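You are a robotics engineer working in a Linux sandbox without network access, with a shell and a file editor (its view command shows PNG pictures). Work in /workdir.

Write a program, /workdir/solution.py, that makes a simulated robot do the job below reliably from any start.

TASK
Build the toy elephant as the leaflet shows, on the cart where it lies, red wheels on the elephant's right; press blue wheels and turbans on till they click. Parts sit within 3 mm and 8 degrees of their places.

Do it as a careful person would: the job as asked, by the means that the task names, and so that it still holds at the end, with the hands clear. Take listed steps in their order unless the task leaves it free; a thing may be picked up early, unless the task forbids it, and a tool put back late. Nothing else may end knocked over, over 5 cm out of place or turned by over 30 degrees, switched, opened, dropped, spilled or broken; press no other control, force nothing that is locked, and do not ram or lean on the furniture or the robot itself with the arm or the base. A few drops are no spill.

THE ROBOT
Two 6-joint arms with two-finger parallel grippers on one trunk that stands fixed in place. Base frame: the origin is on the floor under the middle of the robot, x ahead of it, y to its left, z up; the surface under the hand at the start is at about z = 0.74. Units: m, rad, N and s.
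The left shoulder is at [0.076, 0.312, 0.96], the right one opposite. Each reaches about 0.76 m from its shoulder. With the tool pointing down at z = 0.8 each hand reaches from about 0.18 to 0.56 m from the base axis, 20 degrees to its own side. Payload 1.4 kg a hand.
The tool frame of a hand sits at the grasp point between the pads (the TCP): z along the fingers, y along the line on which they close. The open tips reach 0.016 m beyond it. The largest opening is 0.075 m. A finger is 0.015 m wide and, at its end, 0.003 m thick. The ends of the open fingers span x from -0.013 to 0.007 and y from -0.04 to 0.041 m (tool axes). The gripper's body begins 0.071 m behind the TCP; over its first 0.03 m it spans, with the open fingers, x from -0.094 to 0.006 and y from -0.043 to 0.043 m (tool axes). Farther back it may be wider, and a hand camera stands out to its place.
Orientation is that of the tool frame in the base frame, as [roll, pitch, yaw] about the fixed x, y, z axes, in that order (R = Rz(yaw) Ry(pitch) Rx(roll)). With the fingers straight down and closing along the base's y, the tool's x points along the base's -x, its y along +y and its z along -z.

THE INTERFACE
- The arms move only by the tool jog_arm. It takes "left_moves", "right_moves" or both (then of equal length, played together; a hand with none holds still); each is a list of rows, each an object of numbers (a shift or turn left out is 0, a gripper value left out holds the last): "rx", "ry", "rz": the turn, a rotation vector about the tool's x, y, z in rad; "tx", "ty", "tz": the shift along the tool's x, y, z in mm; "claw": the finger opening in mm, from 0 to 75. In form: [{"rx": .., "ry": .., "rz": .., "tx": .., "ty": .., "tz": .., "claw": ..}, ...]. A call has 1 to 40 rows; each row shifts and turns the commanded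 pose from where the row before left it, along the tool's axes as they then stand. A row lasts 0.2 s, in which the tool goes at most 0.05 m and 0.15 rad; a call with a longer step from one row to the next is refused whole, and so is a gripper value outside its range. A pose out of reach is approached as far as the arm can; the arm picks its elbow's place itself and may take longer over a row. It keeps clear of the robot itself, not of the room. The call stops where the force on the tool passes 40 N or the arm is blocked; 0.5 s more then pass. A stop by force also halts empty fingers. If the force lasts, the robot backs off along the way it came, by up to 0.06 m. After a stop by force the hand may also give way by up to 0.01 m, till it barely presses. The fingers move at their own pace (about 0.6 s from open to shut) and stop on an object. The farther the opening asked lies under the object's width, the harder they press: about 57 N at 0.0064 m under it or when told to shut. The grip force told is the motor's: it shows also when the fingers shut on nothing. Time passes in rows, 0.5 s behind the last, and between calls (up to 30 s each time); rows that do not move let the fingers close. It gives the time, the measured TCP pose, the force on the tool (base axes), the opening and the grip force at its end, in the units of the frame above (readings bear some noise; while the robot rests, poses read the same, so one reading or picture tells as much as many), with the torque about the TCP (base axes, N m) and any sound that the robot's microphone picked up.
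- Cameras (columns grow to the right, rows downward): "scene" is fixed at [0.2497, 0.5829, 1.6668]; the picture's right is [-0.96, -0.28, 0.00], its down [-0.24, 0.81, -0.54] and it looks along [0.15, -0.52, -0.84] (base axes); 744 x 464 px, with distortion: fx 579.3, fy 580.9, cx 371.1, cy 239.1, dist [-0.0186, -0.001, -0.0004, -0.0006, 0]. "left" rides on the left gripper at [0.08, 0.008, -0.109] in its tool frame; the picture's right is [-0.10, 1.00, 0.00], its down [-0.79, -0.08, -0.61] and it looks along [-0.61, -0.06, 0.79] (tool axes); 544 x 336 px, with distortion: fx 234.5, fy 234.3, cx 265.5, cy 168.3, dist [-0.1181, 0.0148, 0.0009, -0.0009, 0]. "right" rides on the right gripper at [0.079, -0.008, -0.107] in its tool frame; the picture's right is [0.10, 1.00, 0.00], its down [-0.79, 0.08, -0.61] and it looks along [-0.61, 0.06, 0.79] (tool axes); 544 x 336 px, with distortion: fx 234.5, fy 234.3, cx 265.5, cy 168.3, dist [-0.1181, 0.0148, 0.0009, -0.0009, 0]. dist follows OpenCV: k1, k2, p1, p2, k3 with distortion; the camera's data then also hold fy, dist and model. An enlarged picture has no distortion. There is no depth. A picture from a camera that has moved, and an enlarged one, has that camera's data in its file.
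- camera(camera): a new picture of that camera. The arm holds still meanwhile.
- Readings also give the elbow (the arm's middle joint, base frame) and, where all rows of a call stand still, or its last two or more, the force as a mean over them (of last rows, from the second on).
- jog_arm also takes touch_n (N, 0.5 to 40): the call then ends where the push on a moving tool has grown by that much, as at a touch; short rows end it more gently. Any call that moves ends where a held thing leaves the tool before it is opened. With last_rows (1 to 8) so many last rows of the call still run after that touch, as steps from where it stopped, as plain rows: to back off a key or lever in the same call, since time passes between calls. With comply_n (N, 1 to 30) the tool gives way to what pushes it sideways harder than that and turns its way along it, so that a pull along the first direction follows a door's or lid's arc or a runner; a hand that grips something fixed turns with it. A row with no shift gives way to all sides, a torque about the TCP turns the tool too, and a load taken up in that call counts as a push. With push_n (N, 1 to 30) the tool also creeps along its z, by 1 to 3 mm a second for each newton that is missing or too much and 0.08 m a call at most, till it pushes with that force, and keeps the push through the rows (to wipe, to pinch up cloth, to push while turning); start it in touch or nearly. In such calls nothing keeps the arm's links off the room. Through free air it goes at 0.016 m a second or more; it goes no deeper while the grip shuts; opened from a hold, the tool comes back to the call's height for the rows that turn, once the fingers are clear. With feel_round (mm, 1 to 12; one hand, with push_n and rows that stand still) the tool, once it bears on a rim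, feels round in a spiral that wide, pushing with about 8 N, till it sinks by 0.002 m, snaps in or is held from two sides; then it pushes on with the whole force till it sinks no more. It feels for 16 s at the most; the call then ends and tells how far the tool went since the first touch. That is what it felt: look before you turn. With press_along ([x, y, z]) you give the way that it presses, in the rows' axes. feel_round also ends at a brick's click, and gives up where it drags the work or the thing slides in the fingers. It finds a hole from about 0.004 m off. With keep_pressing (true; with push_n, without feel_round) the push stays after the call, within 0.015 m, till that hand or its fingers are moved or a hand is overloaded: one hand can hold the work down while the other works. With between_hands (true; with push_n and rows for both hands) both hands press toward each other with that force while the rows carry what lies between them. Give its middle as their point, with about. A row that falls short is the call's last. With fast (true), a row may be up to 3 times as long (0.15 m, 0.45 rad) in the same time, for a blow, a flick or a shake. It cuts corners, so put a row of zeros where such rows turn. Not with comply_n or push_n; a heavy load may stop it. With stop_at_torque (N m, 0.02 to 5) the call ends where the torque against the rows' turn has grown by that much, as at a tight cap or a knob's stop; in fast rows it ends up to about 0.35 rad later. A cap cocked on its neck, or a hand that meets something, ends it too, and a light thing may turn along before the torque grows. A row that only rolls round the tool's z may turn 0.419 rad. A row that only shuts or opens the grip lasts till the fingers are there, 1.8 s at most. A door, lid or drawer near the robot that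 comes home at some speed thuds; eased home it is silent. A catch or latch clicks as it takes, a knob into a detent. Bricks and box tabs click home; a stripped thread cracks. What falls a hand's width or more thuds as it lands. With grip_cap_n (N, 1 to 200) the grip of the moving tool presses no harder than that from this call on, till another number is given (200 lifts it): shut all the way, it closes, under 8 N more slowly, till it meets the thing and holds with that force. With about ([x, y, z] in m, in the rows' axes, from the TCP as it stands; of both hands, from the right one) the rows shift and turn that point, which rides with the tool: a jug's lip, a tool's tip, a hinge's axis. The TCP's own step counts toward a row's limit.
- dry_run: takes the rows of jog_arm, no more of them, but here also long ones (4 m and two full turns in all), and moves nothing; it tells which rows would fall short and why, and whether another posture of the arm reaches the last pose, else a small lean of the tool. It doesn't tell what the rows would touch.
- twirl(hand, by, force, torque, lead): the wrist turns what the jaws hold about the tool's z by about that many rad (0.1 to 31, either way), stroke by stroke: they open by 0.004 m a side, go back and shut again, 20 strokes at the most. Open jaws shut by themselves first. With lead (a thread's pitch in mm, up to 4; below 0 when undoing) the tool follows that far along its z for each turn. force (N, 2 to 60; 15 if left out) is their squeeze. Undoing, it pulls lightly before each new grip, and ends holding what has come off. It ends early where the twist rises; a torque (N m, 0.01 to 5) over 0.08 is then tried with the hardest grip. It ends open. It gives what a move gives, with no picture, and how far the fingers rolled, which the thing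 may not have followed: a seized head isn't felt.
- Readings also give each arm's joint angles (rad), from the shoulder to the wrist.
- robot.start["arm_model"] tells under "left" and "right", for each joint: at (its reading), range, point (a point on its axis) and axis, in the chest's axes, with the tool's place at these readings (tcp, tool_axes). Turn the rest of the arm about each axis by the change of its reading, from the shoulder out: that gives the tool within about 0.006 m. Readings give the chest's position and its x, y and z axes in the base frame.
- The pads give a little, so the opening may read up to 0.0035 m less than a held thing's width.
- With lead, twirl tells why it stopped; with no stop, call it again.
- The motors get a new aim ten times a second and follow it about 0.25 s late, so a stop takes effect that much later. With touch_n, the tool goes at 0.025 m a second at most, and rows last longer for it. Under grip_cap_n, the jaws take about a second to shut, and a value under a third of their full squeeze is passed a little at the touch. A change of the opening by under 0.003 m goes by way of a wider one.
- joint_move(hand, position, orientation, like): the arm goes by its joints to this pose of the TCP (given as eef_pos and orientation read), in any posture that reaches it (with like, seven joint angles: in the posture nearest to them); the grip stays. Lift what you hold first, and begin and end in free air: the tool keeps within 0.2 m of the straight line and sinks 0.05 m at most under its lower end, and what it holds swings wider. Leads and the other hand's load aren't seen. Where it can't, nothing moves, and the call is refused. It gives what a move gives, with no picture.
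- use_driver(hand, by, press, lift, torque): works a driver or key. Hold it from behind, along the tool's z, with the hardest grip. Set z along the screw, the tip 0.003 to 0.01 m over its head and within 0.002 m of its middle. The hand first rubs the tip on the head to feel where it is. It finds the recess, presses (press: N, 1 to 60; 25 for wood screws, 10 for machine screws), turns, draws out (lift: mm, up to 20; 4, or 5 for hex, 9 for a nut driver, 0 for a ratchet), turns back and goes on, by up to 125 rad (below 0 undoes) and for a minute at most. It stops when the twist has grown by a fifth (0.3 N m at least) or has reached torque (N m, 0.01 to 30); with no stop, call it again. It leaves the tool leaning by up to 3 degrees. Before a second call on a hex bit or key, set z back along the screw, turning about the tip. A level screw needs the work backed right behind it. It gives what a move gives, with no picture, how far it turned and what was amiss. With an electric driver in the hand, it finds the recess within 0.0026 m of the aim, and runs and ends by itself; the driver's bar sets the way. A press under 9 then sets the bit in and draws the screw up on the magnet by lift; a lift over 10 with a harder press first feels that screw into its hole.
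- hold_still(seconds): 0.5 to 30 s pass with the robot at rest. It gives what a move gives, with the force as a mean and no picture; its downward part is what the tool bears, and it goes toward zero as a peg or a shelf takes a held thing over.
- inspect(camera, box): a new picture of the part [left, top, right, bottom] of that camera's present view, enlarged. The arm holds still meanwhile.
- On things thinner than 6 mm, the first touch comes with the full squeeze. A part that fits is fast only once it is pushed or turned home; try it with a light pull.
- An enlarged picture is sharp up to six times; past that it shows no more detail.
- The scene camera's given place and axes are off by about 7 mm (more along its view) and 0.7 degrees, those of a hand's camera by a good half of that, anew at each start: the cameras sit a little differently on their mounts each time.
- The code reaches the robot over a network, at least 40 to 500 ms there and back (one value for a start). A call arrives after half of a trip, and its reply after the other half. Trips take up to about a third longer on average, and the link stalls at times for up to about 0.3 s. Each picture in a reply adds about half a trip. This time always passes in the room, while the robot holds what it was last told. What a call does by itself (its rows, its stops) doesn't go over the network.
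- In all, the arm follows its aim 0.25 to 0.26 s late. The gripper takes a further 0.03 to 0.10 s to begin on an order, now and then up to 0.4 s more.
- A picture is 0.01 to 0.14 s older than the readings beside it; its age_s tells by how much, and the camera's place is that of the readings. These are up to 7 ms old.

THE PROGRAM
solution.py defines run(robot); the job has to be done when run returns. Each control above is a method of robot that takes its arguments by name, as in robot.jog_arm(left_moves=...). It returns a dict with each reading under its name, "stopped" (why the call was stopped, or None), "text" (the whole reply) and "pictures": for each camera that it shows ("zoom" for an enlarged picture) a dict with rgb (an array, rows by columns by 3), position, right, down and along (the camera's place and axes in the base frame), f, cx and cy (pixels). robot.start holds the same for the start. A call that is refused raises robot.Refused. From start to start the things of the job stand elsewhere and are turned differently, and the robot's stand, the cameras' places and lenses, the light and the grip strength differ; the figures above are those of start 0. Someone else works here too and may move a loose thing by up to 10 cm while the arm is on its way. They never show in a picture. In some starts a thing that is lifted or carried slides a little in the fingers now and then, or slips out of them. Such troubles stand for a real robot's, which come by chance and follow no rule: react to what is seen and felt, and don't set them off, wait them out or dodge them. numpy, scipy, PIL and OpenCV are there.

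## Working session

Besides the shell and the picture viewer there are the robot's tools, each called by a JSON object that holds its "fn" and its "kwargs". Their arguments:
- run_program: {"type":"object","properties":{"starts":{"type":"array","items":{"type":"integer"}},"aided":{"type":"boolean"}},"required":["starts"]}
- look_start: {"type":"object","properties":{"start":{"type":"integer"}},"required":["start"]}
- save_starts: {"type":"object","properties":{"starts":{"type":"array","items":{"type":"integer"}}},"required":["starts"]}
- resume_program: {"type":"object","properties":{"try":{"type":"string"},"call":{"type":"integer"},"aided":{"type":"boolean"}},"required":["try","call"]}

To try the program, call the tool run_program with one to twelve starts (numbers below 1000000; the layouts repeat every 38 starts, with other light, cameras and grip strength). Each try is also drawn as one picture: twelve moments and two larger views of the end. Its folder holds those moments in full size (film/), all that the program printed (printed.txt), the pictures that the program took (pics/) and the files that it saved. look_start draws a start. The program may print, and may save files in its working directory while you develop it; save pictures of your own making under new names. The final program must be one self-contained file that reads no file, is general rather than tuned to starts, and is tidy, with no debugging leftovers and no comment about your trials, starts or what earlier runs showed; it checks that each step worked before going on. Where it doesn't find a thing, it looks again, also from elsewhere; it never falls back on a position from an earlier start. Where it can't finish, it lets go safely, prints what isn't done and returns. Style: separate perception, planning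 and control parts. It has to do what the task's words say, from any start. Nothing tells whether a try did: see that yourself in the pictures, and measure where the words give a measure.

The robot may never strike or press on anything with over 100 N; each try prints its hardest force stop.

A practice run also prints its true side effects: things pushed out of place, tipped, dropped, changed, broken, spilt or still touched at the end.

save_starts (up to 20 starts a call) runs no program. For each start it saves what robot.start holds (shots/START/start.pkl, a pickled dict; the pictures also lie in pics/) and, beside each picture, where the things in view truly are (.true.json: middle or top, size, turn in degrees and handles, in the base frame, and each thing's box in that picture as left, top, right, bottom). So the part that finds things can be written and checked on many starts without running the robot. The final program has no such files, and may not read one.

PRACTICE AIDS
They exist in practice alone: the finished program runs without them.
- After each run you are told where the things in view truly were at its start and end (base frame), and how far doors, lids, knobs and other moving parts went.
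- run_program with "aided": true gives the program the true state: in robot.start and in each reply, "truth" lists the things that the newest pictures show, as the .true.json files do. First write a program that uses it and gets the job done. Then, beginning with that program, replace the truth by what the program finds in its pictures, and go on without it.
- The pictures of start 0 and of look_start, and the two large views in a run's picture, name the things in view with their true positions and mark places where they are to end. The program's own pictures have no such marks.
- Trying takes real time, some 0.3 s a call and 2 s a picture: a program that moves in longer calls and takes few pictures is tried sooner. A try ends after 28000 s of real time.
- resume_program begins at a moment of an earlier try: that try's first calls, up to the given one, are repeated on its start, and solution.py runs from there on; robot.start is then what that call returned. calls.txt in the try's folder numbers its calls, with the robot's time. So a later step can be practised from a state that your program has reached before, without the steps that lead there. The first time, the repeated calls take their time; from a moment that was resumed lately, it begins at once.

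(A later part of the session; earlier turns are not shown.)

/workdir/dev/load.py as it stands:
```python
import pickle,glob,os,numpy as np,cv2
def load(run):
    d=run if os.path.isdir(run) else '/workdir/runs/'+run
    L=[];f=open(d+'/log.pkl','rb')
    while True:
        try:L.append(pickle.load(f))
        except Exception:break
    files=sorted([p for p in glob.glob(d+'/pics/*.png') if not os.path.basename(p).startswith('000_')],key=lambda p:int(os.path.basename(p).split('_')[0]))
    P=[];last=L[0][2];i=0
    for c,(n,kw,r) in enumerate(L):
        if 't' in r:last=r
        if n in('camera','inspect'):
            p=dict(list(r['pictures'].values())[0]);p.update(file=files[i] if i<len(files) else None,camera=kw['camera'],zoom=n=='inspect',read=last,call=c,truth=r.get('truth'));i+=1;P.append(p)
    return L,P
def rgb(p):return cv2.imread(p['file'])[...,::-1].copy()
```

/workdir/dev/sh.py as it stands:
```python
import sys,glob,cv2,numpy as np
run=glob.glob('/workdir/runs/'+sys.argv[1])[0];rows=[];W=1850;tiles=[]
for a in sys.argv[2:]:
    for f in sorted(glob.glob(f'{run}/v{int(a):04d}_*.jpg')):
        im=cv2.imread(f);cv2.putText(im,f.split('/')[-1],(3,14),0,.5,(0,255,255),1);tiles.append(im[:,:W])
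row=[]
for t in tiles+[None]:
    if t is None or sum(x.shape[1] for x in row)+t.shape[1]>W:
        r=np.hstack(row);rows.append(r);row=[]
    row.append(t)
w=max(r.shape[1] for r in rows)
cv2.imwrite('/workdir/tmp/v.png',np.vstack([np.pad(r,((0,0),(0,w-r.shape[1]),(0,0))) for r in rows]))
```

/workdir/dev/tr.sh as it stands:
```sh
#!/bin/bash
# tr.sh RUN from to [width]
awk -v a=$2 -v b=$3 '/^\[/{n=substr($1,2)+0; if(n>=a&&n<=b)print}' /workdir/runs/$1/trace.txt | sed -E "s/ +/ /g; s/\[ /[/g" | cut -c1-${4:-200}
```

```bash
cd /workdir && python dev/sh.py 029_start14 427 444 459 464; cd dev; cat calls.py; python calls.py 029_start14 right 444 459 elephant; cd ..; dev/tr.sh 029_start14 440 458 190 | grep settle; dev/tr.sh 029_start14 338 365 190
```

```text
from load import *
import sys
np.set_printoptions(precision=1,suppress=True,linewidth=200)
L,P=load(sys.argv[1]);h=sys.argv[2]
for c in range(int(sys.argv[3]),int(sys.argv[4])+1):
    n,kw,r=L[c]
    if n=='jog_arm' and h+'_moves' in kw:
        rows=kw[h+'_moves']
        print(c,len(rows),np.array([sum(x.get(k,0) for x in rows) for k in('tx','ty','tz')]),np.array(r[h+'_eef_pos'])*1e3,np.degrees(r[h+'_joint angles'] if h+'_joint angles' in r else r[h+'_joints'])[[0,1,3,4,5,6]],r[h+'_contact_force'],r[h+'_gripper_width'],[ (t['centre'],t.get('yaw'),t.get('tilt')) for t in r.get('truth') or [] if len(sys.argv)>5 and sys.argv[5] in t['name']])
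445 1 [0.6 1.4 0.3] [483.7  30.9 926.1] [ 24.1  36.8  89.8   4.8  31.7 -31.8] [6.0, 1.7, 1.1] 0.0063 [([0.526, 0.216, 0.765], 164.0, 102), ([0.483, 0.08, 0.919], -92.0, 1)]
446 1 [ 1.4  0.  -0.8] [484.   28.9 924.6] [ 23.9  36.8  89.9   5.   31.7 -31.9] [0.6, 0.8, 0.0] 0.0063 [([0.526, 0.216, 0.765], 164.0, 102), ([0.482, 0.08, 0.918], -92.0, 2)]
447 3 [ 8.8 -0.1  4.3] [482.6  29.1 918.5] [ 23.9  37.2  90.7   4.   31.7 -31.9] [-0.7, -0.9, 1.0] 0.0063 [([0.526, 0.216, 0.765], 164.0, 102), ([0.481, 0.079, 0.912], -92.0, 2)]
448 3 [ 5.2 -0.9  2. ] [482.4  30.  913.1] [ 24.1  37.7  91.1   3.2  31.8 -32.3] [1.5, -0.8, 0.6] 0.0063 [([0.526, 0.216, 0.765], 164.0, 102), ([0.482, 0.079, 0.907], -92.0, 1)]
449 7 [11.3 -1.3  3.8] [483.9  28.9 901.5] [ 23.9  39.   91.9   1.   31.8 -32.2] [-0.6, -0.8, 0.6] 0.0063 [([0.526, 0.216, 0.765], 164.0, 102), ([0.483, 0.079, 0.895], -92.0, 1)]
450 7 [10.9 -0.1  4.8] [483.6  29.3 889.5] [ 24.   40.2  92.6  -0.8  31.8 -32.1] [0.2, -0.2, 0.6] 0.0063 [([0.526, 0.216, 0.765], 164.0, 102), ([0.483, 0.079, 0.883], -92.0, 2)]
451 7 [11.1 -0.7  4.3] [483.   29.2 877.1] [ 24.   41.5  93.8  -3.4  31.8 -31.9] [-0.4, 0.7, 0.3] 0.0063 [([0.526, 0.216, 0.765], 164.0, 102), ([0.482, 0.079, 0.871], -92.0, 2)]
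452 3 [ 3.6 -1.   2.3] [483.1  31.2 871.7] [ 24.1  42.3  93.8  -4.5  31.7 -32.2] [1.8, 0.6, 0.2] 0.0063 [([0.526, 0.216, 0.765], 164.0, 102), ([0.483, 0.08, 0.865], -92.0, 1)]
453 1 [-2.2 -0.2 -1.8] [484.3  29.2 871.6] [ 23.9  42.3  93.8  -4.3  31.7 -32.3] [0.8, 1.3, 0.0] 0.0063 [([0.526, 0.216, 0.765], 164.0, 102), ([0.483, 0.08, 0.865], -92.0, 1)]
454 1 [-0.5  0.5  0.9] [483.9  29.7 871.4] [ 23.9  42.3  93.8  -4.3  31.7 -32.3] [-0.6, 0.4, 0.1] 0.0063 [([0.526, 0.216, 0.765], 164.0, 102), ([0.483, 0.08, 0.865], -92.0, 1)]
455 2 [ 0.8 -1.   0.1] [484.1  29.5 871.4] [ 23.9  42.4  93.8  -4.3  31.7 -32.3] [-1.0, 0.6, -0.6] 0.0063 [([0.526, 0.216, 0.765], 164.0, 102), ([0.483, 0.08, 0.865], -92.0, 1)]
456 2 [0 0 0] [485.   29.7 871.7] [ 23.9  42.3  94.1  -5.2  31.7 -32.1] [1.0, -0.3, 0.4] 0.0245 [([0.526, 0.216, 0.765], 164.0, 102), ([0.484, 0.079, 0.821], -92.0, 3)]
457 11 [-43.1  -0.1 -16.2] [486.4  29.4 911.1] [ 23.8  38.3  91.    2.   31.5 -32.4] [-2.0, 0.4, -1.8] 0.0245 [([0.526, 0.216, 0.765], 164.0, 102), ([0.483, 0.079, 0.82], -92.0, 0)]
[440] settle -> None 58.5 d=57.9 lat[-0.4 -0. -0. ] F[-5.3 -1.5 -0.7]
[442] settle -> None 53.5 d=53.4 lat[0.5 0.4 0. ] F[-1.5 -0.3 -0.1]
[446] settle -> None 52.0 d=51.2 lat[0.3 -0.3 0. ] F[0.6 0.8 0. ]
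[454] settle -> None -1.6 d=-2.0 lat[0.6 -0.3 0. ] F[-0.6 0.4 0.1]
[340] follow -> elephant True l0.90x64 r0.78x126 / l0.91x64 r0.80x119 err[6.6 0.2 -0.1] sd[0.19, 0.41, 0.18]
[340] inspect -> elephant 0.28 [-0.8 -0.2 -0.6] [-0.2 0.1 -0.1]
[340] ADVANCE ears t=519 real=675 cpu=75
[341] next_carry ears None .
[341] next_carry -> <ears 6.7 to ears>
[341] take ears <right c5.7 z[0.27, 0.73, -0.63] x[-0.1 -0.6 -0.8] at[628.9 -141.4 790.4] o39 askew>
[347] follow -> ears True r0.77x79 l0.83x92 s0.67x44 r0.81x73 / r0.77x78 l0.81x93 s0.65x46 r0.81x72 err[6. 0.5 1.3] sd[0.13, 0.15, 0.06]
[358] follow -> ears True r0.84x55 l0.86x83 / r0.82x55 l0.83x84 err[6. 0.4 1.3] sd[0.17, 0.22, 0.06]
[361] !! stopped in row 6 (right hand): the held thing left the tool; the commanded pose is now the measured one
[361] ## Setback at the ears: stopped in row 6 (right hand): the held thing left the tool; the commanded pose is now the measured one
```

View /workdir/tmp/v.png

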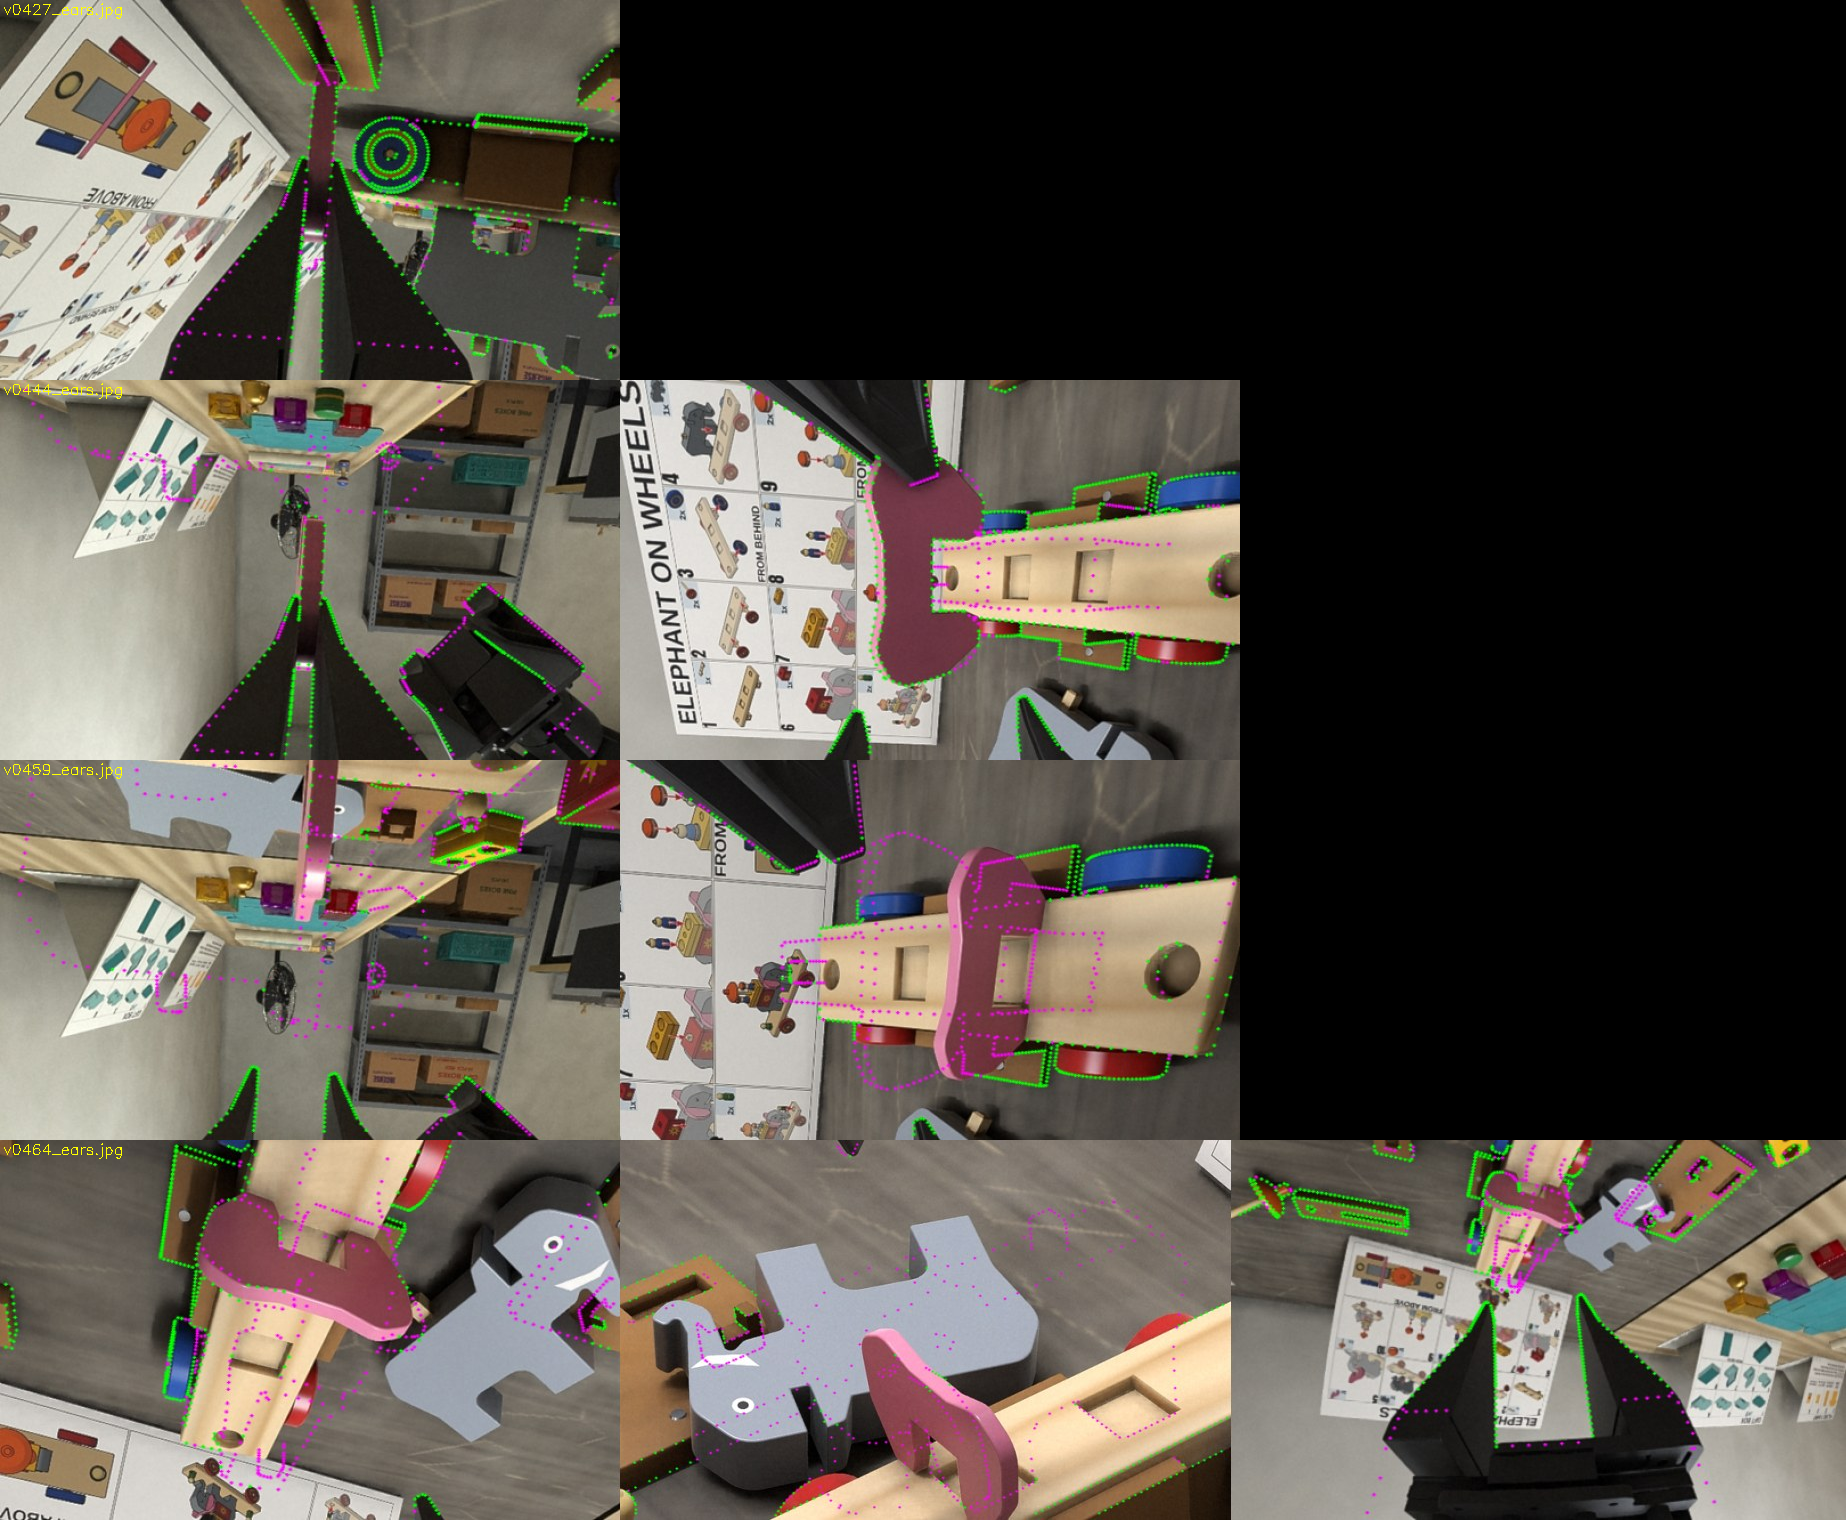

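```bash
cd /workdir/dev; python calls.py 029_start14 right 407 435 elephant | cut -c1-230; python calls.py 029_start14 right 387 392 ears| cut -c1-230
```

```text
408 38 [-449.   548.7  561.3] [ 619.2 -147.4  819.8] [  6.5  60.2  58.6  33.7  46.4 -56.7] [-2.7, -0.8, 0.3] 0.0388 [([0.51, 0.08, 0.839], 180.0, 0), ([0.633, -0.107, 0.77], -90.0, 0)]
412 1 [0.4 3.1 0.3] [ 616.9 -146.9  816. ] [  6.6  60.2  59.2  33.5  46.4 -57. ] [-8.2, -1.1, 0.3] 0.0388 [([0.51, 0.08, 0.839], 180.0, 0), ([0.633, -0.107, 0.77], -90.0, 0)]
413 1 [-3.  -2.2 -2. ] [ 618.2 -146.6  819.1] [  6.6  60.3  58.5  34.   46.4 -57.2] [-4.9, 0.1, 0.0] 0.0388 [([0.51, 0.08, 0.839], 180.0, 0), ([0.633, -0.107, 0.77], -90.0, 0)]
414 5 [20.8  1.1 16.1] [ 620.3 -148.8  799.6] [  6.4  62.5  58.7  31.7  46.3 -57.5] [3.4, 0.9, -0.5] 0.0388 [([0.51, 0.08, 0.839], 180.0, 0), ([0.633, -0.107, 0.77], -90.0, 0)]
415 1 [-2.7 -0.9 -0.2] [ 619.8 -146.4  799.6] [  6.6  62.6  58.5  31.9  46.3 -57.4] [-2.8, 0.0, 0.5] 0.0388 [([0.51, 0.08, 0.839], 180.0, 0), ([0.633, -0.107, 0.77], -90.0, 0)]
416 6 [19.7 -2.5 15.8] [ 621.8 -147.1  774. ] [  6.5  65.8  58.4  28.9  46.2 -57.4] [-6.2, -0.4, 0.5] 0.0388 [([0.51, 0.08, 0.839], 180.0, 0), ([0.633, -0.107, 0.77], -90.0, 0)]
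417 1 [-0.3 -0.5 -1.2] [ 623.3 -147.5  774.6] [  6.4  65.9  58.   29.   46.2 -57.4] [-1.7, 0.6, 0.5] 0.0388 [([0.51, 0.08, 0.839], 180.0, 0), ([0.633, -0.107, 0.77], -90.0, 0)]
418 1 [ 0.7  1.  -0.9] [ 623.6 -148.2  775.3] [  6.4  65.8  58.1  28.9  46.1 -57.5] [3.6, 0.0, -0.3] 0.0388 [([0.51, 0.08, 0.839], 180.0, 0), ([0.633, -0.107, 0.77], -90.0, 0)]
419 1 [1.2 0.3 0.5] [ 622.5 -148.2  773.5] [  6.4  65.8  58.4  28.7  46.1 -57.5] [1.1, -0.3, -0.2] 0.0388 [([0.51, 0.08, 0.839], 180.0, 0), ([0.633, -0.107, 0.77], -90.0, 0)]
421 1 [-0.2 -1.7 -2.3] [ 622.6 -149.1  773.9] [  6.3  65.8  58.3  29.   46.1 -57.6] [1.4, 0.1, 0.0] 0.0388 [([0.51, 0.08, 0.839], 180.0, 0), ([0.633, -0.107, 0.77], -90.0, 0)]
422 1 [0.8 0.  0.5] [ 622.5 -149.2  773.6] [  6.3  65.8  58.3  29.   46.1 -57.6] [0.2, 0.7, -0.1] 0.0388 [([0.51, 0.08, 0.839], 180.0, 0), ([0.633, -0.107, 0.77], -90.0, 0)]
423 2 [0 0 0] [ 627.6 -150.4  775.3] [  6.2  65.8  58.3  27.8  46.4 -57.9] [2.6, -0.2, -0.1] 0.0101 [([0.51, 0.08, 0.839], 180.0, 0), ([0.631, -0.106, 0.771], -90.0, 7)]
424 9 [-26.6  -8.8 -19. ] [ 626.8 -151.4  786.8] [  6.3  64.7  57.3  30.8  47.2 -59.2] [7.9, 1.5, -5.1] 0.0101 [([0.51, 0.08, 0.839], 180.0, 0), ([0.63, -0.105, 0.774], -91.0, 9)]
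425 6 [-14.   -1.1 -11.7] [ 617.7 -147.7  811.9] [  6.2  62.4  56.1  36.   45.  -57.7] [-1.6, 0.4, -0.2] 0.0066 [([0.51, 0.08, 0.839], 180.0, 0), ([0.627, -0.105, 0.789], -104.0, 21)]
426 2 [0 0 0] [ 617.7 -147.7  812. ] [  6.2  62.4  56.   36.   45.  -57.7] [-3.0, -0.6, -0.2] 0.0066 [([0.51, 0.08, 0.839], 180.0, 0), ([0.627, -0.105, 0.79], -104.0, 21)]
428 17 [-206.2  164.9   35.4] [484.3  34.2 939.1] [ 30.9  45.7  55.1  52.7  55.3 -46.4] [7.6, 3.8, 1.2] 0.0063 [([0.544, 0.181, 0.806], 156.0, 141), ([0.486, 0.077, 0.909], -93.0, 27)]
431 9 [-36.1   1.    0.2] [483.4  62.2 966.4] [ 33.7  53.   35.8  63.4  56.4 -43.7] [-5.3, -2.2, -1.6] 0.0063 [([0.526, 0.216, 0.765], 164.0, 102), ([0.486, 0.103, 0.937], -93.0, 27)]
432 10 [ 51.9  -4.1 -17.6] [483.3  28.4 933.1] [ 23.7  35.3  91.6   2.5  31.3 -31.2] [0.3, 0.0, 0.5] 0.0063 [([0.526, 0.216, 0.765], 164.0, 102), ([0.482, 0.079, 0.928], -92.0, 1)]
434 3 [-4.5 -0.7  1. ] [481.5  27.3 933.7] [ 24.9  36.2  84.2  17.8  35.8 -37.4] [-0.5, 0.6, -1.1] 0.0063 [([0.526, 0.216, 0.765], 164.0, 102), ([0.482, 0.076, 0.922], -92.0, 6)]
388 1 [ 0.7 -0.1 -1.1] [ 623.3 -137.2  786. ] [  7.5  65.3  56.5  30.7  46.4 -56.7] [1.5, -0.7, 0.8] 0.0388 [([0.633, -0.105, 0.77], -90.0, 0)]
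389 1 [ 0.1 -1.4  0. ] [ 623.5 -137.7  785.9] [  7.4  65.3  56.5  30.7  46.4 -56.7] [-0.1, -0.2, -0.6] 0.0388 [([0.633, -0.105, 0.77], -90.0, 0)]
390 2 [0 0 0] [ 627.3 -138.7  788.7] [  7.3  65.4  55.9  30.6  46.5 -57.1] [-1.7, -0.3, -1.1] 0.0119 [([0.631, -0.105, 0.771], -90.0, 6)]
391 9 [-27.2  -7.1 -20.7] [ 627.8 -137.6  813.5] [  7.5  62.7  55.6  33.   46.7 -57.1] [2.2, -0.2, 0.3] 0.0 [([0.633, -0.107, 0.77], -90.0, 0)]
392 2 [0. 0. 0.] [ 627.9 -137.8  813.5] [  7.5  62.7  55.5  33.   46.7 -57.1] [0.2, -0.1, -0.1] 0.0 [([0.633, -0.107, 0.77], -90.0, 0)]
```

```bash
cd /workdir && dev/tr.sh 029_start89 205 374 210 | grep -v "settle ->" | grep -v "axle" | cut -c1-220
```

```text
[208] follow -> wheel True r0.80x160 l0.87x160 r0.81x143 / r0.80x160 l0.86x160 r0.79x145 err[-6.9 -3. -0. ] sd[0.11, 0.17, 0.05]
[213] follow -> wheel True r0.78x124 l0.86x160 / r0.80x125 l0.85x160 err[-6.8 -2.9 -0.1] sd[0.13, 0.24, 0.05]
[218] follow -> wheel True r0.79x160 l0.87x160 / r0.78x160 l0.86x160 err[-7.2 -2.9 0.6] sd[0.12, 0.23, 0.11] inhand[-5.2 0.1 14.8][0.76, 0.003, -0.65] w46.5
[218] bring <wheel 5.5 to rear blue wheel>
[218] route -> right [9. 9. 12.7] [12. 12. -17.]
[224] follow -> wheel False r0.00x160 l0.00x67 / r0.00x160 l0.00x70 / l0.00x70 r0.00x160 err[6.8 52.6 22.9] sd[0.86, 0.82, 0.8] inhand[-5.2 0.1 14.8][0.76, 0.003, -0.65] w46.8
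[225] view -> left True [-152.1 130.3 200.3]
[228] follow -> wheel False r0.00x160 l0.00x160 l0.00x92 / r0.04x160 l0.01x160 l0.01x62 / l0.00x160 r0.00x160 l0.00x98 / l0.00x98 r0.00x160 l0.00x160 err[7. 52.8 23.3] sd[0.86, 0.82, 0.8] inhand[-5.2 0.1 14.8][
[229] view -> left True [47.4 251.5 259. ]
[233] follow -> wheel True r0.00x160 l0.04x107 s0.02x140 l0.10x34 / r0.00x160 l0.03x156 s0.06x160 l0.03x29 / l0.55x131 r0.00x160 s0.06x160 l0.51x38 / s0.08x137 r0.01x160 l0.05x98 l0.06x31 / l0.34x39 r0.00x160 l
[233] ## Setback at the rear blue wheel: the wheel sits badly in the hand
[235] put_back right
[238] follow -> wheel False r0.01x160 s0.08x135 l0.02x107 / r0.00x160 s0.04x160 l0.62x118 / r0.00x160 s0.05x160 l0.64x119 / r0.00x160 s0.05x160 l0.66x118 / s0.21x143 r0.02x160 l0.27x62 err[1.1 44.4 42.1] sd[0.4
[239] view -> left True [-34.4 200.7 199.1]
[243] follow -> wheel False r0.00x160 l0.07x160 s0.06x160 l0.13x123 / r0.00x160 l0.10x160 s0.05x160 l0.16x99 / r0.01x160 l0.12x160 s0.05x160 l0.19x77 / l0.24x112 r0.00x160 s0.19x139 l0.41x36 / s0.17x129 r0.01x1
[244] view -> left True [-189.3 156.2 142.1]
[247] follow -> wheel True r0.00x160 l0.01x154 l0.01x64 / r0.00x160 l0.00x160 l0.00x88 / r0.00x160 l0.00x160 l0.00x90 / r0.00x160 l0.00x160 l0.00x86 / l0.00x111 r0.00x160 l0.00x21 / l0.73x49 l0.45x36 err[12.7 -
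[247] route -> right [-42.4 0. 42.4] [21. 21. -29.7]
[262] ADVANCE rear blue wheel t=442 real=582 cpu=97
[264] follow -> turban True s0.90x147 / s0.90x147 err[-7.3 -1.4 0.7] sd[0.14, 0.24, 0.11]
[265] follow -> wheel False s0.00x160 / s0.00x160 err[-42.7 -112.2 1.2] sd[1.0, 1.0, 0.05]
[266] view -> right True [-119.1 101.9 160.1]
[269] follow -> wheel False r0.00x160 s0.00x160 r0.00x132 / r0.00x160 s0.00x160 r0.00x130 / s0.00x160 r0.00x160 r0.00x130 / r0.00x130 r0.00x160 s0.00x160 err[-42.7 -112.2 1.2] sd[1.0, 1.0, 0.05]
[271] follow -> wheel False r0.00x160 s0.01x160 / r0.00x160 s0.02x160 / s0.02x160 r0.00x160 err[-106.7 -33.5 22. ] sd[1.0, 1.0, 0.05]
[272] view -> right True [-122.5 102.3 157.5]
[275] follow -> wheel False r0.00x160 s0.00x160 r0.00x143 / r0.00x160 s0.03x160 r0.00x149 / s0.03x160 r0.00x160 r0.00x149 / r0.00x149 r0.00x160 s0.03x160 err[-106.7 -33.5 22. ] sd[1.0, 1.0, 0.05]
[277] find -> wheel True scene [-6.7 -2.6 0.8] [541.3 -41.6 746.8] up1.00
[277] next_carry rear blue wheel <left c1.7 z[0.42, -0.53, -0.73] x[-0.6 0.4 -0.7] at[547.9 133.1 775.1] o0> .
[277] next_carry -> <parasol 0.0 to [300.1 -91.5 808.9]>
[277] take parasol <right c0.0 z[0.02, 0.0, -1.0] x[-1. -0.1 -0. ] at[403.9 -121.1 799.4] o26>
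[282] follow -> parasol True r0.89x114 s0.83x160 r0.84x97 / r0.90x115 s0.80x160 r0.84x96 err[-7.5 -2.5 0.5] sd[0.12, 0.13, 0.05]
[289] follow -> parasol True r0.64x71 s0.83x160 / r0.63x74 s0.82x160 err[-7.4 -2.6 0.5] sd[0.13, 0.16, 0.06]
[291] ## Setback at the rear blue wheel: the parasol has slipped
[292] !! stopped in row 1 (right hand): the held thing left the tool; the commanded pose is now the measured one
[297] ADVANCE rear blue wheel t=510 real=690 cpu=127
[299] follow -> rider True s0.64x127 / s0.63x127 err[-6.7 -1.8 0.2] sd[0.16, 0.28, 0.09]
[300] follow -> turban True s0.90x147 / s0.90x147 err[-7. -1.5 0.8] sd[0.14, 0.25, 0.12]
[302] find -> parasol True scene [-6. -2.2 0.5] [400. -132.2 776.5] up-0.63
[302] next_carry rear blue wheel <left c1.7 z[0.42, -0.53, -0.73] x[-0.6 0.4 -0.7] at[548.1 133.4 775.1] o0> .
[302] next_carry -> <parasol 0.0 to [300.5 -91.5 808.9]>
[302] take parasol <right c0.0 z[0.02, 0.01, -1.0] x[-0.9 -0.3 -0. ] at[381.3 -138.7 799.5] o26>
[306] follow -> parasol True r0.87x117 s0.79x160 r0.87x98 / r0.89x114 s0.78x160 r0.85x100 err[-6.1 -1.9 0.5] sd[0.13, 0.14, 0.09]
[312] follow -> parasol True r0.85x77 s0.81x160 / r0.85x78 s0.77x160 err[-6.1 -2.2 0.5] sd[0.13, 0.16, 0.08]
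[317] follow -> parasol True r0.88x68 s0.85x160 / r0.86x69 s0.87x160 err[-7. -2. 0.5] sd[0.14, 0.17, 0.18] inhand[20.3 0. -10.9][-0.769, -0.002, 0.639] w6.8
[317] bring <parasol 0.0 to [300.5 -91.5 808.9]>
[320] follow -> parasol True r0.89x67 s0.73x121 / r0.89x69 s0.74x121 err[-6.6 -1.9 0.7] sd[0.14, 0.22, 0.22] inhand[20.4 0.1 -10.9][-0.771, -0.0, 0.636] w6.8
[320] set_down <right c0.0 z[0.01, -0.01, -1.0] x[-0.5 0.9 -0. ] at[310.8 -109.2 798.3] o26> .
[327] follow -> parasol True r0.92x115 s0.84x155 / r0.93x115 s0.85x155 err[-6.1 -1.9 0.7] sd[0.15, 0.18, 0.07]
[327] ADVANCE rear blue wheel t=568 real=787 cpu=151
[328] next_carry rear blue wheel <left c1.7 z[0.42, -0.53, -0.73] x[-0.6 0.4 -0.7] at[548.2 133.5 775.1] o0> .
[328] next_carry -> <wheel 11.6 to [441.8 -72.2 768. ]>
[328] take wheel <right c1.0 z[0.75, -0.19, -0.64] x[-0.6 0.1 -0.8] at[533.9 -39.4 758.3] o65>
[333] follow -> wheel True r0.14x160 s0.88x139 r0.53x160 / r0.17x160 s0.88x137 r0.51x160 err[-6.4 -2.5 0.7] sd[0.13, 0.14, 0.07]
[339] follow -> wheel False r0.26x160 / r0.28x160 err[-6.4 -2.5 0.7] sd[0.13, 0.14, 0.07]
[339] ## Setback at the rear blue wheel: the wheel isn't where it was
[345] ADVANCE rear blue wheel t=603 real=837 cpu=164
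[347] follow -> turban True s0.89x146 / s0.91x146 err[-6.9 -1.4 0.8] sd[0.14, 0.24, 0.12]
[348] follow -> wheel False s0.00x160 / s0.00x160 err[-42.3 -112. 1.2] sd[1.0, 1.0, 0.05]
[349] view -> right True [-119.8 101.9 158.1]
[352] follow -> wheel False r0.00x160 s0.00x160 r0.00x135 / r0.00x160 s0.00x160 r0.00x135 / s0.00x160 r0.00x160 r0.00x135 / r0.00x135 r0.00x160 s0.00x160 err[-42.3 -112. 1.2] sd[1.0, 1.0, 0.05]
[354] follow -> wheel False r0.00x160 s0.00x160 / r0.00x160 s0.00x160 / s0.00x160 r0.00x160 err[-106.3 -33.2 22.1] sd[1.0, 1.0, 0.05]
[355] view -> right True [-122.5 101.7 157.9]
[358] follow -> wheel False r0.00x160 s0.00x160 r0.00x130 / r0.00x160 s0.00x160 r0.00x130 / s0.00x160 r0.00x160 r0.00x130 / r0.00x130 r0.00x160 s0.00x160 err[-106.3 -33.2 22.1] sd[1.0, 1.0, 0.05]
[360] find -> wheel True scene [-6.4 -2.2 0.8] [541.6 -41.2 746.8] up1.00
[360] next_carry rear blue wheel <left c1.7 z[0.42, -0.53, -0.73] x[-0.6 0.4 -0.7] at[548.1 133.4 775. ] o0> .
[360] next_carry -> <wheel 11.5 to [441.6 -72.3 768.1]>
[360] take wheel <right c1.0 z[0.74, -0.2, -0.64] x[-0.6 0.2 -0.8] at[533.8 -39.1 758.5] o65>
[365] follow -> wheel True r0.59x160 s0.85x115 r0.53x160 / r0.62x160 s0.86x111 r0.54x160 err[-6.5 -2.5 0.8] sd[0.14, 0.12, 0.08]
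[370] follow -> wheel False r0.28x160 / r0.28x160 err[-6.5 -2.5 0.8] sd[0.14, 0.12, 0.08]
[370] ## Setback at the rear blue wheel: the wheel isn't where it was
[374] ## Stopped, since the wheel isn't where it was. Not done: rear blue wheel, elephant, ears, saddle, seat, rear rider, front rider, rear turban, front turban, parasol, rear guard, front guard.
[374] END robot time 652.0 cpu 179
```

```bash
cd /workdir && python dev/sh.py 029_start89 218 224 289 333 339; cd dev; python calls.py 029_start89 right 214 262 "blue wheel"| cut -c1-230;python calls.py 029_start89 right 286 293 "parasol"| cut -c1-230; grep "take wheel" ../runs/029_start89/trace.txt
```

```text
214 1 [-5.2 -0.2 -3.3] [447.5 -79.1 780. ] [ 18.7  49.9  84.   41.   47.  -60.9] [4.0, 0.9, -2.1] 0.075 [([0.404, 0.04, 0.767], 0.0, 90), ([0.448, -0.07, 0.768], 180.0, 90)]
215 2 [0 0 0] [447.3 -78.7 779.5] [ 18.7  49.9  84.2  40.8  46.9 -60.8] [2.0, -0.2, 0.4] 0.0465 [([0.404, 0.04, 0.767], 0.0, 90), ([0.449, -0.07, 0.769], -1.0, 90)]
216 9 [-17.6   4.5 -19.8] [447.5 -80.  803.4] [ 18.5  47.4  82.8  45.   46.9 -60.9] [-1.4, 0.4, -2.1] 0.0465 [([0.404, 0.04, 0.767], 0.0, 90), ([0.449, -0.07, 0.792], -2.0, 90)]
219 4 [-11.5  -4.    0. ] [455.4 -71.1 816.4] [ 19.3  48.3  77.9  48.5  46.9 -60. ] [-2.9, -1.0, 0.1] 0.0465 [([0.404, 0.04, 0.767], 0.0, 90), ([0.458, -0.063, 0.806], -2.0, 90)]
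220 12 [-43.3 -80.5  56.3] [543.2  -4.  801.7] [ 26.4  50.6  81.5  12.1  60.4 -56.3] [2.2, 1.0, 0.1] 0.0406 [([0.404, 0.04, 0.767], 0.0, 90), ([0.548, -0.039, 0.746], 42.0, 180)]
221 2 [0 0 0] [543.7  -3.5 801. ] [ 26.4  50.6  81.7  11.7  60.5 -56.3] [0.9, -0.8, -0.1] 0.0468 [([0.404, 0.04, 0.767], 0.0, 90), ([0.548, -0.039, 0.746], 42.0, 180)]
222 5 [ 1.1 -7.  22.8] [554.6   9.8 785.7] [ 27.1  55.8  75.4  12.7  60.4 -55.8] [-5.5, -2.6, 0.4] 0.0468 [([0.404, 0.04, 0.767], 0.0, 90), ([0.548, -0.039, 0.746], 42.0, 180)]
234 2 [-2.5 -1.4 -2. ] [555.2  10.6 786.3] [ 27.2  55.9  75.4  12.5  60.4 -55.8] [1.7, 0.4, 0.5] 0.0468 [([0.404, 0.04, 0.767], 0.0, 90), ([0.548, -0.039, 0.746], 42.0, 180)]
235 1 [ 0.9 -1.6 -3.3] [555.    8.1 785.4] [ 26.9  55.7  75.9  12.4  60.3 -56.3] [2.8, 1.5, 0.0] 0.0468 [([0.404, 0.04, 0.767], 0.0, 90), ([0.548, -0.039, 0.746], 42.0, 180)]
248 13 [-35.3  31.3 -38.4] [512.3   8.  826. ] [ 29.2  43.4  88.9  10.7  61.5 -54.4] [2.0, 1.2, -0.3] 0.0468 [([0.404, 0.04, 0.767], 0.0, 90), ([0.548, -0.039, 0.746], 42.0, 180)]
249 15 [ 82.9  63.6 -76.8] [ 426.1 -101.4  834.6] [ 16.8  39.1  89.8  48.   47.1 -64. ] [-1.1, 0.5, 0.4] 0.0468 [([0.404, 0.04, 0.767], 0.0, 90), ([0.548, -0.039, 0.746], 42.0, 180)]
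250 9 [ -4.2 -27.6  32.5] [448.5 -81.2 805.7] [ 18.4  47.3  82.5  45.7  47.  -61.8] [0.5, -1.2, 0.8] 0.0468 [([0.404, 0.04, 0.767], 0.0, 90), ([0.548, -0.039, 0.746], 42.0, 180)]
251 4 [4.9 2.  6. ] [445.2 -78.9 799.2] [ 18.8  47.3  84.   43.7  47.1 -61.3] [0.5, 0.0, -0.4] 0.0468 [([0.404, 0.04, 0.767], 0.0, 90), ([0.548, -0.039, 0.746], 42.0, 180)]
252 3 [ 1.8 -4.5  1.4] [446.4 -79.7 795.8] [ 18.6  48.   83.7  43.6  47.1 -61.4] [-1.6, 0.0, 0.7] 0.0468 [([0.404, 0.04, 0.767], 0.0, 90), ([0.548, -0.039, 0.746], 42.0, 180)]
253 3 [5.3 1.1 5.2] [446.  -80.  789.7] [ 18.7  48.4  84.4  42.3  47.  -61.6] [0.2, 0.2, 1.1] 0.0468 [([0.404, 0.04, 0.767], 0.0, 90), ([0.548, -0.039, 0.746], 42.0, 180)]
254 3 [ 0.7 -2.9  2.8] [446.7 -79.2 784.7] [ 18.7  49.5  83.7  42.3  47.  -61.6] [-1.8, 0.2, -0.3] 0.0468 [([0.404, 0.04, 0.767], 0.0, 90), ([0.548, -0.039, 0.746], 42.0, 180)]
255 3 [5.4 0.6 4.2] [446.6 -78.8 780.4] [ 18.8  49.8  84.3  41.2  47.1 -61.6] [-1.3, -0.1, 1.6] 0.0468 [([0.404, 0.04, 0.767], 0.0, 90), ([0.548, -0.039, 0.746], 42.0, 180)]
256 2 [-3.3 -0.9 -2.3] [446.5 -78.9 781. ] [ 18.7  49.7  84.3  41.2  47.1 -61.6] [-0.7, -1.6, -0.7] 0.0468 [([0.404, 0.04, 0.767], 0.0, 90), ([0.548, -0.039, 0.746], 42.0, 180)]
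257 2 [0 0 0] [446.5 -78.9 781. ] [ 18.7  49.7  84.3  41.2  47.1 -61.6] [-0.8, 0.2, -0.1] 0.0747 [([0.404, 0.04, 0.767], 0.0, 90), ([0.548, -0.039, 0.746], 42.0, 180)]
258 10 [-28.8  -1.7 -33.7] [456.7 -79.1 820. ] [ 18.3  47.9  77.8  50.   47.1 -62.2] [-6.3, -0.4, -0.5] 0.0747 [([0.404, 0.04, 0.767], 0.0, 90), ([0.548, -0.039, 0.746], 42.0, 180)]
260 29 [ 298.5 -266.7 -406.9] [ 196.7 -500.1 1005.2] [-56.2 -15.4 112.1  63.   89.8   2.3] [1.2, -0.3, 1.4] 0.0747 [([0.404, 0.04, 0.767], 0.0, 90), ([0.548, -0.039, 0.746], 42.0, 180)]
286 4 [ 2.9 -0.4 21.7] [ 410.3 -112.2  821. ] [25.7 39.6 87.4 48.7 89.6 21.6] [-0.2, 0.4, 0.8] 0.0257 [([0.431, -0.116, 0.776], 101.0, 129)]
287 5 [ 1.5 -1.  23. ] [ 410.8 -113.2  797.9] [25.5 41.8 89.4 44.5 89.6 21.5] [0.7, 0.4, 1.3] 0.0257 [([0.431, -0.116, 0.776], 101.0, 129)]
290 2 [0 0 0] [ 410.3 -113.5  797.1] [25.5 42.  89.4 44.5 89.6 21.5] [0.8, 1.5, 1.0] 0.0068 [([0.431, -0.117, 0.776], 100.0, 129)]
291 9 [ -4.8   1.3 -30.6] [ 410.4 -113.6  822.3] [25.5 39.5 87.3 49.1 89.6 21.3] [0.6, 1.1, -1.0] 0.0 [([0.404, -0.119, 0.776], 100.0, 129)]
292 2 [ 1.6 -0.7  3.2] [ 410.1 -112.5  821.8] [25.6 39.6 87.3 48.9 89.5 21.3] [-0.8, -0.8, 0.7] 0.0 [([0.406, -0.13, 0.776], 100.0, 129)]
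293 2 [0 0 0] [ 410.2 -112.4  821.8] [25.7 39.6 87.3 48.9 89.6 21.4] [0.8, -1.1, -0.3] 0.026 [([0.406, -0.13, 0.776], 100.0, 129)]
[159] take wheel <right c0.2 z[0.0, 0.5, -0.87] x[-0.  -0.9 -0.5] at[360.1 -83.2 779.5] o65>
[203] take wheel <right c2.6 z[-0.2, 0.64, -0.74] x[-0.2 -0.8 -0.6] at[443.3 -86.  777.6] o75>
[328] take wheel <right c1.0 z[0.75, -0.19, -0.64] x[-0.6  0.1 -0.8] at[533.9 -39.4 758.3] o65>
[360] take wheel <right c1.0 z[0.74, -0.2, -0.64] x[-0.6  0.2 -0.8] at[533.8 -39.1 758.5] o65>
```

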